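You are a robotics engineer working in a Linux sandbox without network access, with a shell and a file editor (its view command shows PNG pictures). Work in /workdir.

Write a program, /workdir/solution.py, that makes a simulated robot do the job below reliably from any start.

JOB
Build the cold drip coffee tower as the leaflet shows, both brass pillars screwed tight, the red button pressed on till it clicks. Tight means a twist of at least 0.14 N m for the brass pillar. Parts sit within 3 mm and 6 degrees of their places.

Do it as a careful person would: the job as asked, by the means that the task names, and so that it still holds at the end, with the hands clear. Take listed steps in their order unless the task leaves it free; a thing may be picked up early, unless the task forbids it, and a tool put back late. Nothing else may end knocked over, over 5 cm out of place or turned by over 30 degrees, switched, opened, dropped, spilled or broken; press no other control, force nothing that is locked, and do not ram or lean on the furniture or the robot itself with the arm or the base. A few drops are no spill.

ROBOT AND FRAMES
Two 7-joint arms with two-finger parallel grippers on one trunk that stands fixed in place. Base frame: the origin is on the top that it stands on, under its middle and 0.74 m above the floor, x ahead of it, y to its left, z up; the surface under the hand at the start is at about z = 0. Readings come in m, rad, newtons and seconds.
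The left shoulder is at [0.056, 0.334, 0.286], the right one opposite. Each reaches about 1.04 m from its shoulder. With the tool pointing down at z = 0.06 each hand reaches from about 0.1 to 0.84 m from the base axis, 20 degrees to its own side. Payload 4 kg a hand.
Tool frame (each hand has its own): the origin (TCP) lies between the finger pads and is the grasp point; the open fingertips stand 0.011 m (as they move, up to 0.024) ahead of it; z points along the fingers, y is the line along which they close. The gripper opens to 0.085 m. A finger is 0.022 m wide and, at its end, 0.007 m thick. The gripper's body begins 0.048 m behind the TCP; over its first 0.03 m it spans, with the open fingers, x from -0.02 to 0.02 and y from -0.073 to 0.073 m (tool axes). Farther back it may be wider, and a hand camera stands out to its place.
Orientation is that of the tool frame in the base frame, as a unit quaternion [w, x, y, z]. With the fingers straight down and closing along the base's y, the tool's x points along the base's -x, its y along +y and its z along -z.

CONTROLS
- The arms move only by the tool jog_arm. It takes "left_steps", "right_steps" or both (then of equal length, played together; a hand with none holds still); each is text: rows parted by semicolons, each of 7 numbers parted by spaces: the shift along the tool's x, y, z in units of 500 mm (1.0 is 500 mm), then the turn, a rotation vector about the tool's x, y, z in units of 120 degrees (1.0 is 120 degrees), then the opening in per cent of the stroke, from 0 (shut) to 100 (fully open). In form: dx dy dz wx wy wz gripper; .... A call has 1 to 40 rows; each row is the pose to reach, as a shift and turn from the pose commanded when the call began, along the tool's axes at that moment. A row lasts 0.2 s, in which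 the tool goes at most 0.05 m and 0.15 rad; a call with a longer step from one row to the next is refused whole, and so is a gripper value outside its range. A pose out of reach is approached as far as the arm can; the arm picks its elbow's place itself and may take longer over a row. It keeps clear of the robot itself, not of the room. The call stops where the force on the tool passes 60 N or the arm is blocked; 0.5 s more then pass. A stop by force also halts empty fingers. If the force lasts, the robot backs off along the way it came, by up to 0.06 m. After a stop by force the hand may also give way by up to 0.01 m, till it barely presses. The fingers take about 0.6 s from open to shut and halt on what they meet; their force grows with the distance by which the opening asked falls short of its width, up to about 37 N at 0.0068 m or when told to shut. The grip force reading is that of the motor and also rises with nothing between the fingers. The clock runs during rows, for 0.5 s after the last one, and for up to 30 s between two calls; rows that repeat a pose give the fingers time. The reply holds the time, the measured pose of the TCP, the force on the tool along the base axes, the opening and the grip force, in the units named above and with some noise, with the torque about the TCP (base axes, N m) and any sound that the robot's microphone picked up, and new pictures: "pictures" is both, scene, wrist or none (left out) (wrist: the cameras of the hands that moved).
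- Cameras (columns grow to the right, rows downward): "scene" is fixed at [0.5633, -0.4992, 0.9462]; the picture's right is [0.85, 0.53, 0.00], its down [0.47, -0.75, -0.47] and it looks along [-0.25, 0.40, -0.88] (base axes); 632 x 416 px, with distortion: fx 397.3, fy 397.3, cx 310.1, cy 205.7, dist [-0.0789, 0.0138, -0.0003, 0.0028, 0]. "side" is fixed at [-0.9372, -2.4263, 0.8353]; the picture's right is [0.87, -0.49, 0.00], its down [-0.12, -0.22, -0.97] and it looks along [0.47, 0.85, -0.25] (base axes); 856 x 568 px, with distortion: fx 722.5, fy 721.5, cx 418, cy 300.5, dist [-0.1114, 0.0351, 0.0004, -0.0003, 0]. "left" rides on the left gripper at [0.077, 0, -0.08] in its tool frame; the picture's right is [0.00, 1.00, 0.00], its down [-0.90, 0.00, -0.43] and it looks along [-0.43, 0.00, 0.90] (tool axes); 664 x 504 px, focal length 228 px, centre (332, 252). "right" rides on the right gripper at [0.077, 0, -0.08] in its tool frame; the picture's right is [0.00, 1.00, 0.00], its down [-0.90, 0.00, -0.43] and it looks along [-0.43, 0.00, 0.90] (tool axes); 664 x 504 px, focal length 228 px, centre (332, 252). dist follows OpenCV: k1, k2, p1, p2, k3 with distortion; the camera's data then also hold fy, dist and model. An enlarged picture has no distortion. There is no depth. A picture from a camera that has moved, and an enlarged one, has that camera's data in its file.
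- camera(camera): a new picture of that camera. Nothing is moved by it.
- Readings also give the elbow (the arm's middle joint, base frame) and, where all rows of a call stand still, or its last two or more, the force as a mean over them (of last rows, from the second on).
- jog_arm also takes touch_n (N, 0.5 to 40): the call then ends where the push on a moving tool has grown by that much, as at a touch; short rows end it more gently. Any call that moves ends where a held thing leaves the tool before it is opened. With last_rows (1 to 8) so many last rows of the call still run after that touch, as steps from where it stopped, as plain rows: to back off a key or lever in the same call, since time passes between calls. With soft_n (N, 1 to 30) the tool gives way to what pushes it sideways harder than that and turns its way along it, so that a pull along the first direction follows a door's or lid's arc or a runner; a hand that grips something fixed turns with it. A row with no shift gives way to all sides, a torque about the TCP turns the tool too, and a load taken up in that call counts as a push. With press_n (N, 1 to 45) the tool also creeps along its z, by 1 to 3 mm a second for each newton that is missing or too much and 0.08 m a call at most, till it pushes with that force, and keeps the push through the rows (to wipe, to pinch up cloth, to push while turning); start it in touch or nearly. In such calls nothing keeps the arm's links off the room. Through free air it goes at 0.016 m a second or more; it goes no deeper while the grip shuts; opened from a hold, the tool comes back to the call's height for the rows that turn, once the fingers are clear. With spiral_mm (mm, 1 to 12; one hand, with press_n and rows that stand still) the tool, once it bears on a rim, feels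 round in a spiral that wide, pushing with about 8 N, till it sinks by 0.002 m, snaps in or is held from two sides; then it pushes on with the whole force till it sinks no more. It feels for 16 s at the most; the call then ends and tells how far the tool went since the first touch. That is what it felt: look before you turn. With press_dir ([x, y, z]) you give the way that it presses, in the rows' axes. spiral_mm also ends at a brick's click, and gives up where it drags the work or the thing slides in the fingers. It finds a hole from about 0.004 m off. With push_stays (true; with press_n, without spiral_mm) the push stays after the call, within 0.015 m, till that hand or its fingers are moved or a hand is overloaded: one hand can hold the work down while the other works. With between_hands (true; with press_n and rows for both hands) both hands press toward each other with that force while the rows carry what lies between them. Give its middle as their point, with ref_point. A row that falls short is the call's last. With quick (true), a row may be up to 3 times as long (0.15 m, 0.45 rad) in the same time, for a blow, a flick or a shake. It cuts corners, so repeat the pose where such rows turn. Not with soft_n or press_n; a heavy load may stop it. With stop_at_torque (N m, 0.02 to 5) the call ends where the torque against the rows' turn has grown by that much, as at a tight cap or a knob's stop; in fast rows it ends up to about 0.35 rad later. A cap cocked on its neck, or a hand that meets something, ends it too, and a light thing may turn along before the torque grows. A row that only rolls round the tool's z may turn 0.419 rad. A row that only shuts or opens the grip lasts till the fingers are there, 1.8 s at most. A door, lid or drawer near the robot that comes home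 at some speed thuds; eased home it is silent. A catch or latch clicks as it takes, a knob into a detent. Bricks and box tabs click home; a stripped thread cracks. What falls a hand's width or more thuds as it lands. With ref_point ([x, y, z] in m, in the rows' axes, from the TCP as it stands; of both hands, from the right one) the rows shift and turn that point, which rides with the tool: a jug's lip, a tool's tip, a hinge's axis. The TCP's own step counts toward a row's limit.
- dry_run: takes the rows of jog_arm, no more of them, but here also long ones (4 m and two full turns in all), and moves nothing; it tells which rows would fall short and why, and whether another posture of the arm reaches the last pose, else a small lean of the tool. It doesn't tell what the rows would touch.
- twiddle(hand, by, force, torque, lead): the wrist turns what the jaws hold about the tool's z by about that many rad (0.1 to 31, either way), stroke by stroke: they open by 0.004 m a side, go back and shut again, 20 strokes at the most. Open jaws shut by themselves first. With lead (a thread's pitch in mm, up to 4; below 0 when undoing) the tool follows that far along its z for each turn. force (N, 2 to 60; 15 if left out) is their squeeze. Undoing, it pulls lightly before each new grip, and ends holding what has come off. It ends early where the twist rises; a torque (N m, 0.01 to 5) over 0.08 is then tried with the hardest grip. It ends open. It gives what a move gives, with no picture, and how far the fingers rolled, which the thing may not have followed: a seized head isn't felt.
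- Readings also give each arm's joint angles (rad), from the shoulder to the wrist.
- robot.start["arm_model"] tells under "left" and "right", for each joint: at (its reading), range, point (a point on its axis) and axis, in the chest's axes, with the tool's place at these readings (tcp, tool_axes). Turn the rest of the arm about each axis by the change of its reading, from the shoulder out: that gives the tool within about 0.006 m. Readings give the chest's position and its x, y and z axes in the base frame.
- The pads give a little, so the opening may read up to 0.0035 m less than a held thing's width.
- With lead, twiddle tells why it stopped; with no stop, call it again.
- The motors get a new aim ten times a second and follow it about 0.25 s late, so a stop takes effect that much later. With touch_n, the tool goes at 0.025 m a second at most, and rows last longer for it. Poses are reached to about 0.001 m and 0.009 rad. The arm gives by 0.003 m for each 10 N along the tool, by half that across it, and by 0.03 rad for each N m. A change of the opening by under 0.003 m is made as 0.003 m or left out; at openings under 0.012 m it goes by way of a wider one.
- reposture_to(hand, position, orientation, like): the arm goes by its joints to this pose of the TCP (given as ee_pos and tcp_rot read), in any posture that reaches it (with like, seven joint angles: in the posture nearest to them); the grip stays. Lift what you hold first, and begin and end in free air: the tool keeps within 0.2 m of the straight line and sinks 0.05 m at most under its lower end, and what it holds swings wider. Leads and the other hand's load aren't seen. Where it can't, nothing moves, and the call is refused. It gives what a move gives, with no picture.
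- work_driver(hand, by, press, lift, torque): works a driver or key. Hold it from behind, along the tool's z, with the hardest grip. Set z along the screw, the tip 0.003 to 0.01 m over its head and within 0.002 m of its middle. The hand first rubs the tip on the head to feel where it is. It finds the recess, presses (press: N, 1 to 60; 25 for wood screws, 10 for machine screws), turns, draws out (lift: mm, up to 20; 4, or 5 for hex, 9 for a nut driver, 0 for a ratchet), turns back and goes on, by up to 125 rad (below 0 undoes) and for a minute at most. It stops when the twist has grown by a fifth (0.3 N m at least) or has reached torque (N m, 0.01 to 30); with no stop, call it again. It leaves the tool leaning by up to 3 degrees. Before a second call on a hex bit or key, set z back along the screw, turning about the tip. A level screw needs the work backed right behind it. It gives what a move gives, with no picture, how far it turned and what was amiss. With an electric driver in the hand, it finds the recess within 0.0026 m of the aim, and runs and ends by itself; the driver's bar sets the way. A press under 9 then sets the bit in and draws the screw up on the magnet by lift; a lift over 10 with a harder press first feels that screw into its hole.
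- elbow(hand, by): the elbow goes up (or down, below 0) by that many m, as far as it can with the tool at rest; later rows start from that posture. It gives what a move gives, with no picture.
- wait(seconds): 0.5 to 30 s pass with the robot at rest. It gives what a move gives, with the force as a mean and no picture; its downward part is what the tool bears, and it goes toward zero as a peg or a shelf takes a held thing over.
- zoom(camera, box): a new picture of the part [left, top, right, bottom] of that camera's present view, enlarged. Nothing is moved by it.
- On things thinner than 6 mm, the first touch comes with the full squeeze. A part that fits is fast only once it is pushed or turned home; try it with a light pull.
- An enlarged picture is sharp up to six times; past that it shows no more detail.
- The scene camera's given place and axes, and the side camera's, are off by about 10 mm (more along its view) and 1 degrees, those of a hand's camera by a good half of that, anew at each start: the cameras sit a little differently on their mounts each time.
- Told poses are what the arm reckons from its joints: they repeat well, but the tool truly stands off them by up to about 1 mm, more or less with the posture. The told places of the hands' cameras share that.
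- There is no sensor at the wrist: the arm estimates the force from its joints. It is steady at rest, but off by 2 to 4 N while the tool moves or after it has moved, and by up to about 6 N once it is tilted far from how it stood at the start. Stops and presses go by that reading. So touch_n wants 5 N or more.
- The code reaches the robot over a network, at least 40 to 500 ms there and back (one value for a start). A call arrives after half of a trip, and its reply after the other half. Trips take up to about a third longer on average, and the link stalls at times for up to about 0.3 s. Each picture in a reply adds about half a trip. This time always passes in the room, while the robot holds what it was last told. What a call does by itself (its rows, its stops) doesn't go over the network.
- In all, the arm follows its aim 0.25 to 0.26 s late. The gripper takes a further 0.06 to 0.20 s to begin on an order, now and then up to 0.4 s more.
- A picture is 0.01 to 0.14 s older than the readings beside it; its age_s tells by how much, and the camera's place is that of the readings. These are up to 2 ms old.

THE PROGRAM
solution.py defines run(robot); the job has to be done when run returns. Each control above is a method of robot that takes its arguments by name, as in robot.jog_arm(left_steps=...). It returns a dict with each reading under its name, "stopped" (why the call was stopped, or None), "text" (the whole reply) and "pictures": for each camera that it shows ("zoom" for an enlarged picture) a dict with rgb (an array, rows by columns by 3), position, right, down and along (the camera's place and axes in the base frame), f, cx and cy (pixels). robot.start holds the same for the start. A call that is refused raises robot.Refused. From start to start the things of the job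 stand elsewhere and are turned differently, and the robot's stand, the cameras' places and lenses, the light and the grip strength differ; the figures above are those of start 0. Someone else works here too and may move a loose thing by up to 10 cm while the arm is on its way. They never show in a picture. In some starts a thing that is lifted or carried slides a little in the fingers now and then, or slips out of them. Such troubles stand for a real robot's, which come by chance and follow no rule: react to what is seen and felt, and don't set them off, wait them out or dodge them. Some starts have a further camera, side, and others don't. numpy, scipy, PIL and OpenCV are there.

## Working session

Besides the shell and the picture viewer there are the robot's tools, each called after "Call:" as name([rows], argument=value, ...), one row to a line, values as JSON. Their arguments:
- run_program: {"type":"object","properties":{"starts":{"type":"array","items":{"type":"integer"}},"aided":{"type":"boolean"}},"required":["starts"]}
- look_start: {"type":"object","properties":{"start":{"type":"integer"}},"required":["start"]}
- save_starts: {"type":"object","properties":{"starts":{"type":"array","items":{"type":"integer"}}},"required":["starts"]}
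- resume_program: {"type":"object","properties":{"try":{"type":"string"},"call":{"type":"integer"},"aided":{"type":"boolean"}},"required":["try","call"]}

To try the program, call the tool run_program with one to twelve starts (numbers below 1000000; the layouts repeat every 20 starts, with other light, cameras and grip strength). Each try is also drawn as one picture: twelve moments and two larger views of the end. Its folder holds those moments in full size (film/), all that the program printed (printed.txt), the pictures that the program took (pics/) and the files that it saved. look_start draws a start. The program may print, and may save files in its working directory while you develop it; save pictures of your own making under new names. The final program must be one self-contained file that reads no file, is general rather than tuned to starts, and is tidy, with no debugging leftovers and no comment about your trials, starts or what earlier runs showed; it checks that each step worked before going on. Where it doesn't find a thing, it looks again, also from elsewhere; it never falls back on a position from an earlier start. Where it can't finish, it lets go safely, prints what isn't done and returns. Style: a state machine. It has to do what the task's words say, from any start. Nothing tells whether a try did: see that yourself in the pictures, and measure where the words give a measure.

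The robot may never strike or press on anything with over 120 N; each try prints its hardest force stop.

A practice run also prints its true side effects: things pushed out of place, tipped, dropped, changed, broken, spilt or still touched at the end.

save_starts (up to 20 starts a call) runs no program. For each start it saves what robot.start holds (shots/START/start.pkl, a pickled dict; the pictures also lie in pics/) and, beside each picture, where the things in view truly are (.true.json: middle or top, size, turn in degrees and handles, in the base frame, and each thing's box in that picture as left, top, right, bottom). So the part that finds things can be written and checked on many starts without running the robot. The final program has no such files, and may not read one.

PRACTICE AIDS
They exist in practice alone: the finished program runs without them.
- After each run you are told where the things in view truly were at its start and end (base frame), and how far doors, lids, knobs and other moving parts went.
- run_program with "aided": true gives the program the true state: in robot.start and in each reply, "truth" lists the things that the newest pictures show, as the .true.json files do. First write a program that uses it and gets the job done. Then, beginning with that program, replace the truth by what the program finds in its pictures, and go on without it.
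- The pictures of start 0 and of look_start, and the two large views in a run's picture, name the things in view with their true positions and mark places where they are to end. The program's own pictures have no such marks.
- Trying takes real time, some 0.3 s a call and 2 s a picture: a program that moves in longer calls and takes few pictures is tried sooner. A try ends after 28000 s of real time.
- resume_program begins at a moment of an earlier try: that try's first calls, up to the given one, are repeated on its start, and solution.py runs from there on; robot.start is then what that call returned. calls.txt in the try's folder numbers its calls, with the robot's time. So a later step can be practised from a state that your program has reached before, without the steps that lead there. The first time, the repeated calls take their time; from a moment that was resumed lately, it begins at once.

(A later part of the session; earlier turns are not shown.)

```bash
cd /workdir; cat src/c_shapes.py src/c_sparts.py src/e_fit.py
```

```text
# -------------------------------------------------------------------- shapes

FULL_OPENING = 0.0853


def finger_reach(opening):
    """How far the finger tips stand ahead of the TCP."""
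    return 0.0105 + np.sqrt(0.0575 ** 2 - (0.037 - (FULL_OPENING - opening) / 2) ** 2) - 0.044


def gripper_blocks(opening):
    """Convex blocks (as corners in the tool frame) that cover the gripper as its camera sees it."""
    y, z = opening / 2 / MM, finger_reach(opening) / MM
    slabs = [(11.6, [(y - 0.3, z), (y + 7.2, z), (y + 7.2, z - 38), (y - 0.3, z - 38)]),
             (8.5, [(y + 6, z - 5), (y + 14.5, z - 7), (y + 14.5, z - 40), (y + 6, z - 40)]),
             (14.5, [(y + 0.5, z - 36), (y + 15, z - 33), (y + 34, z - 48), (y + 0.5, z - 48)]),
             (20.5, [(y + 0.5, z - 47), (y + 36, z - 47), (y + 36, z - 62), (40, -90), (5, -90)])]
    blocks = [[(x, side * b, c) for x in (-half, half) for b, c in corners]
              for half, corners in slabs for side in (1, -1)]
    blocks.append([(x, b, c) for x, c in ((-12, -47), (12, -47), (38, -72), (-38, -72)) for b in (-32, 32)])
    return [np.array(block) * MM for block in blocks]


def hand_boxes(opening):
    """Boxes (middles and half sizes in the tool frame) that hold all of the hand; the first four are a finger."""
    y, z = opening / 2 / MM, finger_reach(opening) / MM
    finger = [(-11.5, 11.5, y, y + 7.2, z - 38, z), (-8.5, 8.5, y, y + 14.5, z - 40, z - 5),
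              (-15, 15, y, y + 34, z - 48, z - 31), (-21, 21, y, y + 36, z - 62, z - 47)]
    mirrored = [(a, b, -d, -c, e, f) for a, b, c, d, e, f in finger]
    body = [(-21, 21, -65 - y / 4, 65 + y / 4, -100, -48), (-38, 38, -38, 38, -150, -68),
            (36, 99, -15, 15, -127, -84), (35, 82, -45, 45, -175, -140), (-47, 47, -47, 47, -350, -140)]
    bounds = np.reshape(finger + mirrored + body, (-1, 3, 2)) * MM
    return bounds.mean(axis=2), np.diff(bounds, axis=2)[:, :, 0] / 2


def box_corners(middles, halves):
    return middles[:, None] + halves[:, None] * (2 * np.array(list(np.ndindex(2, 2, 2))) - 1)


def hand_corners(pose, opening):
    return pose.apply(box_corners(*hand_boxes(opening)).reshape(-1, 3))


def swept(flat, angles):
    """Points or directions given as (radial, axial), swung round the z axis by the angles."""
    flat, angles = np.broadcast_arrays(np.asarray(flat, float), np.asarray(angles, float)[..., None])
    angles = angles[..., 0]
    return np.stack([flat[..., 0] * np.cos(angles), flat[..., 0] * np.sin(angles), flat[..., 1]], axis=-1)


def spread(length, spacing, least=1):
    """Evenly spaced shares (0 to 1) of a length."""
    count = max(least, int(round(length / spacing)))
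    return (np.arange(count) + 0.5) / count


def some(rows, count):
    """At most so many of the rows, taken evenly."""
    return rows[np.linspace(0, len(rows) - 1, min(count, len(rows))).astype(int)]


class Lathe:
    """A turned surface: its outline is a run of radius, height (mm) with the material on its left."""

    def __init__(self, *outline, at=0):
        self.outline = np.reshape(outline, (-1, 2)) * MM
        self.at = EX * at * MM
        self.starts, self.runs = self.outline[:-1], np.diff(self.outline, axis=0)
        self.normals = unit(self.runs[:, ::-1] * [1, -1])

    def creases(self):
        """Along the sharp edges: point, tangent and the normals of the two faces that meet there."""
        for corner, before, after in zip(self.starts[1:], self.normals, self.normals[1:]):
            if before @ after < 0.95:
                angles = 2 * np.pi * spread(corner[0] + 0.012, 0.001)
                yield np.stack([swept(corner, angles) + self.at, swept((1, 0), angles + np.pi / 2),
                                swept(before, angles), swept(after, angles)], axis=1)

    def limbs(self, eye):
        """The same along the lines where the round faces turn away from the eye."""
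        x, y, z = eye - self.at
        for start, run, normal in zip(self.starts, self.runs, self.normals):
            if normal[0] < 0.3 or norm(run) < 0.003:
                continue
            cosine = (start[0] - normal[1] * (z - start[1]) / normal[0]) / max(np.hypot(x, y), 1e-6)
            if abs(cosine) < 0.97:
                angles = np.arctan2(y, x) + np.arccos(cosine) * np.array([[1], [-1]])
                points = swept(start + spread(norm(run), 0.003)[:, None] * run, angles) + self.at
                rows = np.broadcast_arrays(points, swept(unit(run), angles), *[swept(normal, angles)] * 2)
                yield np.stack(rows, axis=2).reshape(-1, 4, 3)

    def faces(self):
        """Points all over the surface, with their normals."""
        for start, run, normal in zip(self.starts, self.runs, self.normals):
            for share in spread(norm(run), 0.005, least=int(norm(run) > 0.002)):
                place = start + share * run
                angles = 2 * np.pi * spread(2 * np.pi * place[0], 0.005, least=6)
                yield np.stack([swept(place, angles) + self.at, swept(normal, angles)], axis=1)

    def blocks(self, points, eye):
        """Whether the surface lies between each of the points and the eye."""
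        p, d = (points - self.at).T[:, :, None], (eye - points).T[:, :, None]
        (r, z), (dr, dz) = self.starts.T, self.runs.T
        u, v = r * dz + (p[2] - z) * dr, d[2] * dr
        a = (d[0] ** 2 + d[1] ** 2) * dz ** 2 - v ** 2 + 1e-30
        b = (p[0] * d[0] + p[1] * d[1]) * dz ** 2 - u * v
        gap = (u * d[0] - v * p[0]) ** 2 + (u * d[1] - v * p[1]) ** 2 - (dz * (p[0] * d[1] - p[1] * d[0])) ** 2
        hit = np.zeros(gap.shape, bool)
        for sign in (1, -1):
            t = (sign * dz * np.sqrt(np.abs(gap)) - b) / a
            x, y, height = p + np.clip(t, 0, 1) * d
            beside = np.hypot(np.hypot(x, y) - r - dr / 2, height - z - dz / 2)
            hit |= (gap >= 0) & (t > 0) & (t < 1) & (beside <= np.hypot(dr, dz) / 2)
        return hit.any(axis=1)


class Slab:
    """A board, given in mm, with round holes (place along it, radius)."""

    def __init__(self, length, width, thickness, holes=()):
        self.half = np.array([length, width, thickness]) * MM / 2
        self.middle = UP * self.half[2]
        self.holes = np.reshape(holes, (-1, 2)) * MM
        self.spacing = self.half.max() / 13

    def creases(self):
        for along, a, b in ((EX, EY, UP), (EY, UP, EX), (UP, EX, EY)):
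            shares = 2 * spread(2 * along @ self.half, self.spacing) - 1
            for first, second in ((a, b), (b, -a), (-a, -b), (-b, a)):
                points = self.middle + (first + second + shares[:, None] * along) * self.half
                yield np.stack(np.broadcast_arrays(points, along, first, second), axis=1)
        top = 2 * self.half[2] / MM
        for at, r in self.holes / MM:
            yield from Lathe(r + 1, top, r, top, r, 0, r + 1, 0, at=at).creases()

    def limbs(self, eye):
        return ()

    def faces(self):
        for normal, a, b in ((EX, EY, UP), (EY, UP, EX), (UP, EX, EY)):
            s, t = (2 * spread(2 * axis @ self.half, 1.2 * self.spacing) - 1 for axis in (a, b))
            grid = (s[:, None, None] * a + t[:, None] * b).reshape(-1, 3)
            for side in (normal, -normal):
                points = self.middle + (grid + side) * self.half
                yield np.stack(np.broadcast_arrays(points[~self._in_hole(points).any(axis=1)], side), axis=1)

    def blocks(self, points, eye):
        d = eye - points + 1e-12
        ends = (self.middle + self.half * [[[1]], [[-1]]] - points) / d
        enter, leave = np.maximum(ends.min(axis=0).max(axis=1), 0), np.minimum(ends.max(axis=0).min(axis=1), 1)
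        through = self._in_hole(points + enter[:, None] * d) & self._in_hole(points + leave[:, None] * d)
        return (enter < leave) & ~through.any(axis=1)

    def _in_hole(self, points):
        return np.hypot(points[:, :1] - self.holes[:, 0], points[:, 1:2]) < self.holes[:, 1]


class Shape:
    """The form of a thing in its own frame: z up from the middle of its underside."""

    def __init__(self, *bodies, clear=False):
        self.bodies, self.clear = bodies, clear
        self.creases = np.concatenate([rows for body in bodies for rows in body.creases()])
        self.faces = np.concatenate([rows for body in bodies for rows in body.faces()])
        self.clouds = [np.concatenate([rows[:, 0] for rows in (*body.creases(), *body.faces())]) for body in bodies]
        self.points = np.concatenate(self.clouds)
        self.height = self.points[:, 2].max()
        self.radius = norm(self.points[:, :2]).max()
        self.middle = UP * self.height / 2
        self.size = norm(self.points - self.middle).max()
        self.round = isinstance(bodies[0], Lathe)

    def blocks(self, points, eye):
        return np.any([body.blocks(points, eye) for body in self.bodies], axis=0)

    def outside(self, points):
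        """How far the points lie beside the shape's outline, seen along its axis."""
        if self.round:
            return norm(points[..., :2]) - self.radius
        return np.max(np.abs(points[..., :2]) - self.bodies[0].half[:2], axis=-1)

    def edges(self, eye):
        """The edges that the eye sees: points, tangents, outward directions and how surely each shows."""
        rows = np.concatenate([self.creases] + [rows for body in self.bodies for rows in body.limbs(eye)])
        points, tangents, first, second = rows.transpose(1, 0, 2)
        outward = unit(first + second)
        facing = np.sum(rows[:, 2:] * unit(eye - points)[:, None], axis=2)
        bend = np.sum(first * second, axis=1)
        weights = np.where(facing.min(axis=1) < 1e-3, 1.0, np.where(bend < 0.3, 0.5, 0.25))
        hidden = self.blocks(points + 0.15 * MM * outward, eye)
        weights = np.where(hidden, 0.25 * (self.clear & (bend < 0.3)), weights)
        return [a[weights > 0] for a in (points, tangents, outward, weights)]

    def skin(self, eye):
        """Points on the faces that the eye sees."""
        points, normals = self.faces.transpose(1, 0, 2)
        points = some((points + 0.15 * MM * normals)[np.sum(normals * unit(eye - points), axis=1) > 0.3], 60)
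        return points[~self.blocks(points, eye)]

    def fallen_tilts(self):
        """The tilts from upright in which the shape can lie on a flat top."""
        if not self.round:
            return []
        outline = self.bodies[0].outline
        corners = np.vstack([outline, outline * [-1, 1]]) - [0, self.faces[:, 0, 2].mean()]
        corners = corners[ConvexHull(corners).vertices]
        tilts = []
        for a, b in zip(corners, np.roll(corners, -1, axis=0)):
            along = unit(b - a)
            if along[1] > -1e-6 and along[0] < 0.999 and norm(b - a) > 0.007 and a @ along < 0.002 > -b @ along:
                tilts.append(abs(np.arctan2(along[1], along[0])))
        return tilts


SPAN = 58
SHAPES = {
    "leaflet": Shape(Slab(297, 420, 1)),
    "mat": Shape(Slab(230, 290, 8)),
    "socket": Shape(Lathe(0, 0, 11.5, 0, 11.5, 24, 3, 24, 3, 1, 0, 1)),
    "stand": Shape(Lathe(0, 0, 11.5, 0, 11.5, 24, 2.6, 24, 2.6, 85, 0, 85)),
    "ring": Shape(Lathe(0, 0, 14.1, 0, 14.1, 12, 5.4, 12, 5.4, 1, 0, 1)),
    "base": Shape(Slab(156.8, 88, 18), Lathe(35, 18, 33.5, 18, 33.5, 20.3, 30.4, 20.3, 30.4, 18, 29, 18),
                  *[Lathe(10, 18, 8.9, 18, 8.9, 99.5, 8.3, 100, 4, 100, 4, 119.2, 3, 121, 0, 121, at=x)
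                    for x in (-SPAN, SPAN)]),
    "coaster": Shape(Lathe(0, 0, 28.2, 0, 29, 0.8, 29, 9, 26, 9, 25.5, 6.2, 0, 6.2)),
    "carafe": Shape(Lathe(0, 0, 23.6, 0, 24.6, 1, 24.6, 4.5, 28, 10, 28, 36.4, 21.5, 49, 21.5, 56, 19, 56, 19, 50,
                          25.5, 37, 25.5, 9, 22.7, 4, 0, 4), clear=True),
    "collar": Shape(Lathe(12, 0, 16.5, 0, 17.9, 1.4, 17.9, 6, 23, 6, 23, 14, 6.9, 14, 6.9, 0, 12, 0)),
    "deck": Shape(Slab(152, 60, 8, [(0, 21.2), (-SPAN, 4.5), (SPAN, 4.5)])),
    "pillar": Shape(Lathe(0, 18, 4.35, 18, 4.35, 0, 9, 0, 9, 65.8, 8, 66.8, 4, 66.8, 4, 86, 3.1, 87, 0, 87)),
    "chamber": Shape(Lathe(0, 0, 18.8, 0, 20.5, 2, 20.5, 14, 26, 14, 26, 18, 21, 18, 21, 52, 18.5, 52, 18.5, 4,
                           0, 4), clear=True),
    "filter": Shape(Lathe(0, 0, 16, 0, 17, 1, 17, 4, 2.45, 4, 2.45, 32, 5, 32, 6, 33, 6, 43, 4.8, 44, 0, 44)),
    "spreader": Shape(Lathe(0, 5, 13.5, 5, 13.5, 0, 16.3, 0, 17.8, 1.5, 17.8, 6, 23, 6, 23, 13, 22, 14, 0, 14)),
    "finial": Shape(Lathe(0, 14, 4.35, 14, 4.35, 0, 8.5, 0, 9, 0.5, 9, 13.6, 8, 19, 3, 23, 0, 23)),
    "seat": Shape(Lathe(0, 0, 3, 0, 5, 2, 5, 12, 19.5, 12, 20.7, 13.3, 20.7, 22.2, 27, 22.2, 27, 26.2, 10, 26.2,
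                        10, 39, 8.8, 40, 4.2, 40, 3.2, 38.5, 3.2, 20, 0, 20)),
    "rod": Shape(Lathe(0, 0, 2.6, 0, 2.6, 85, 0, 85)),
    "tank": Shape(Lathe(20, 0, 27, 0, 29, 2, 29, 46, 26.9, 46, 26.9, 4, 10.8, 4, 10.8, 0, 20, 0), clear=True),
    "lid": Shape(Lathe(12, 6, 22, 6, 22, 0, 24.8, 0, 25.9, 1.4, 25.9, 7, 29, 7, 29, 10.4, 9.8, 10.4, 9.8, 20.4,
                       4.4, 20.4, 3.4, 19.4, 3.4, 7, 4.4, 6, 12, 6)),
    "button": Shape(Lathe(0, 10, 2.9, 10, 2.9, 0, 8, 0, 8, 8.7, 7, 10, 8, 11.2, 8, 14, 6, 16, 0, 16)),
}

# Each kind's colour (lightness, red against green, green against blue) in the shade and in the sheen,
# and how far it may stray from the line between them.
GREY = (0.065, 0.02)
BLACK = (4.15, *GREY), (4.5, *GREY), (0.22, 0.05, 0.04)
WALNUT = (4.4, 0.232, 0.125), (4.95, 0.185, 0.06), (0.18, 0.045, 0.025)
WOOD = (4.7, 0.215, 0.16), (5.0, 0.215, 0.155), (0.3, 0.04, 0.035)
COLOURS = {
    "leaflet": ((5.3, 0.08, 0.04), (5.5, 0.08, 0.04), (0.2, 0.04, 0.04)),
    "mat": ((4.9, *GREY), (5.1, *GREY), (0.25, 0.04, 0.03)),
    "socket": ((4.65, *GREY), (5.0, *GREY), (0.25, 0.04, 0.03)),
    "stand": ((4.65, *GREY), (5.0, *GREY), (0.25, 0.04, 0.03)),
    "ring": ((4.75, *GREY), (5.1, *GREY), (0.25, 0.04, 0.03)),
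    "base": ((4.35, *GREY), (4.7, *GREY), (0.2, 0.04, 0.035)),
    "coaster": ((4.9, 0.275, 0.22), (5.2, 0.265, 0.21), (0.25, 0.04, 0.03)),
    "carafe": ((4.85, 0.07, 0.06), (5.15, 0.07, 0.06), (0.25, 0.07, 0.05)),
    "collar": ((4.65, 0.68, 0.175), (5.0, 0.68, 0.175), (0.3, 0.14, 0.07)),
    "deck": WALNUT,
    "pillar": ((4.45, 0.2, 0.28), (4.85, 0.25, 0.42), (0.4, 0.07, 0.09)),
    "chamber": ((4.45, 0.37, 0.25), (4.75, 0.37, 0.25), (0.25, 0.1, 0.08)),
    "filter": ((4.9, *GREY), (5.4, *GREY), (0.35, 0.05, 0.04)),
    "spreader": ((5.45, 0.078, 0.035), (5.6, 0.078, 0.035), (0.2, 0.05, 0.04)),
    "finial": BLACK,
    "seat": BLACK,
    "rod": ((4.6, 0.085, 0.045), (5.2, 0.07, 0.03), (0.3, 0.06, 0.05)),
    "tank": ((4.5, -0.1, -0.045), (4.85, -0.1, -0.045), (0.3, 0.1, 0.06)),
    "lid": WALNUT,
    "button": ((4.4, 0.64, 0.04), (4.75, 0.6, 0.04), (0.35, 0.2, 0.07)),
}


# ------------------------------------------------------------- fitting shapes

SIZE_ERROR = 0.4 * MM


class Thing:
    """A shape at a pose."""

    def __init__(self, kind, pose):
        self.kind, self.shape, self.pose = kind, SHAPES[kind], pose

    @property
    def middle(self):
        return self.pose.apply(self.shape.middle)

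    @property
    def bottom(self):
        return self.pose.apply(self.shape.points)[:, 2].min()

    @property
    def top(self):
        return self.pose.apply(self.shape.points)[:, 2].max()

    def at(self, pose):
        return Thing(self.kind, pose)

    def covers(self, points, eye):
        """Which of the points this thing hides from the eye."""
        rays, middle = eye - points, self.middle - points
        along = np.clip(np.sum(middle * rays, axis=1) / np.sum(rays * rays, axis=1), 0, 1)
        near = norm(middle - along[:, None] * rays) < self.shape.size
        if near.any():
            near[near] = self.shape.blocks(self.pose.local(points[near]), self.pose.local(eye))
        return near


def in_sight(view, points, others):
    """For each point: 1 in plain sight, less behind glass, 0 where it is hidden or out of the picture."""
    sight = 1.0 * (view.shows(view.project(points)) & ~view.hides(points))
    for other in others:
        sight[other.covers(points, view.camera.p)] *= 0.2 * other.shape.clear
    return sight


def seen_edges(view, thing, others=(), focus=None):
    """The thing's edges that the view should show, in the thing's frame: points, tangents, weights.

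    A focus is a point of the thing and a radius; edges beyond it are left out.
    """
    points, tangents, outward, weights = thing.shape.edges(thing.pose.local(view.camera.p))
    weights = weights * in_sight(view, thing.pose.apply(points + 0.3 * MM * outward), others)
    if focus:
        weights = weights * (norm(points - focus[0]) < focus[1])
    return points[weights > 0], tangents[weights > 0], weights[weights > 0]


def snap(thing, views, leeway, others, focus):
    """The shift (in units of the leeway) at which the thing's edges show best, and the step of that search."""
    spans = np.maximum(norm(leeway[:3, :3].T), 1e-9)
    step = max(spans.max() / 5, 0.4 * MM)
    grid = np.meshgrid(*[np.arange(-int(2.2 * span / step), int(2.2 * span / step) + 1) * step / span for span in spans])
    grid = np.stack(grid, axis=-1).reshape(-1, 3)
    score = -0.008 * np.sum(grid ** 2, axis=1)
    for view in views:
        points, tangents, weights = (some(rows, 150) for rows in seen_edges(view, thing, others, focus))
        if len(points) > 3:
            points = thing.pose.apply(points)
            normals = image_normals(view, points, tangents @ thing.pose.R.T)[1]
            tensor = view.edge_tensor(max(1, 0.5 * step / view.pixel_size(points[0])))
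            uv = view.project(points + (grid @ leeway[:3, :3].T)[:, None])
            score += edge_response(tensor, uv, normals) @ weights / (weights.sum() + 10)
    return grid[np.argmax(score)], step


def fit(thing, views, leeway, others=(), focus=None):
    """The thing, moved so that its edges lie on those of the pictures.

    The leeway's columns are the moves (shift, then turn about its middle) that its pose is likely off by.
    The thing may also look a little larger or smaller than its shape says.
    """
    def placed(amounts):
        change = leeway @ amounts
        return thing.at(thing.pose.turned(change[3:], thing.middle).moved(change[:3]))

    shift, step = snap(thing, views, leeway, others, focus)
    moved = np.append(shift, np.zeros(3))
    pixels = [view.pixel_size(thing.middle) for view in views]
    finest = max(1.3 * min(pixels), 0.3 * MM)
    widest = max(1.5 * step, thing.shape.size * norm(leeway[3:].T).max(), finest)
    for width in np.append(np.geomspace(widest, finest, 4), finest):
        A, b, now = np.eye(7), np.append(-moved, 0), placed(moved)
        pull = b.copy()
        for view, pixel in zip(views, pixels):
            points, tangents, weights = seen_edges(view, now, others, focus)
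            if len(points) < 4:
                continue
            points, span = now.pose.apply(points), max(width / pixel, 1.3)
            uv, normals = image_normals(view, points, tangents @ now.pose.R.T)
            found, plain = find_edges(view, uv, normals, span)
            J, swelling = edge_jacobian(view, points, normals, now.middle), points - points.mean(axis=0)
            J = np.column_stack([J @ leeway, np.sum(J[:, :3] * swelling, axis=1) * SIZE_ERROR / norm(swelling).mean()])
            noise = np.hypot(0.5 * span, 0.3 * MM / pixel) * np.sqrt(1 + weights @ plain / 40)
            change = np.zeros(7)
            for _ in range(3):
                trust = weights * plain / (1 + ((found - J @ change) / (0.4 * span)) ** 2) / noise ** 2
                here = J.T @ (J * trust[:, None]), J.T @ (trust * found)
                change = np.linalg.solve(np.eye(7) + here[0], here[1] + pull)
            A, b = A + here[0], b + here[1]
        moved = moved + np.linalg.solve(A, b)[:6]
    return placed(moved)


def leeway_of(shift, tilt=0.0, spin=0.0, axes=np.eye(3), lever=np.zeros(3)):
    """The leeway of a pose: shifts (m) along the axes, turns (rad) about the first two and the third.

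    The lever leads from the point about which the thing turns to its middle.
    """
    leeway = np.kron(np.eye(2), axes) * np.concatenate([np.broadcast_to(shift, 3), np.broadcast_to(tilt, 2), [spin]])
    leeway[:3, 3:] = np.cross(leeway[3:, 3:].T, lever).T
    return leeway
```

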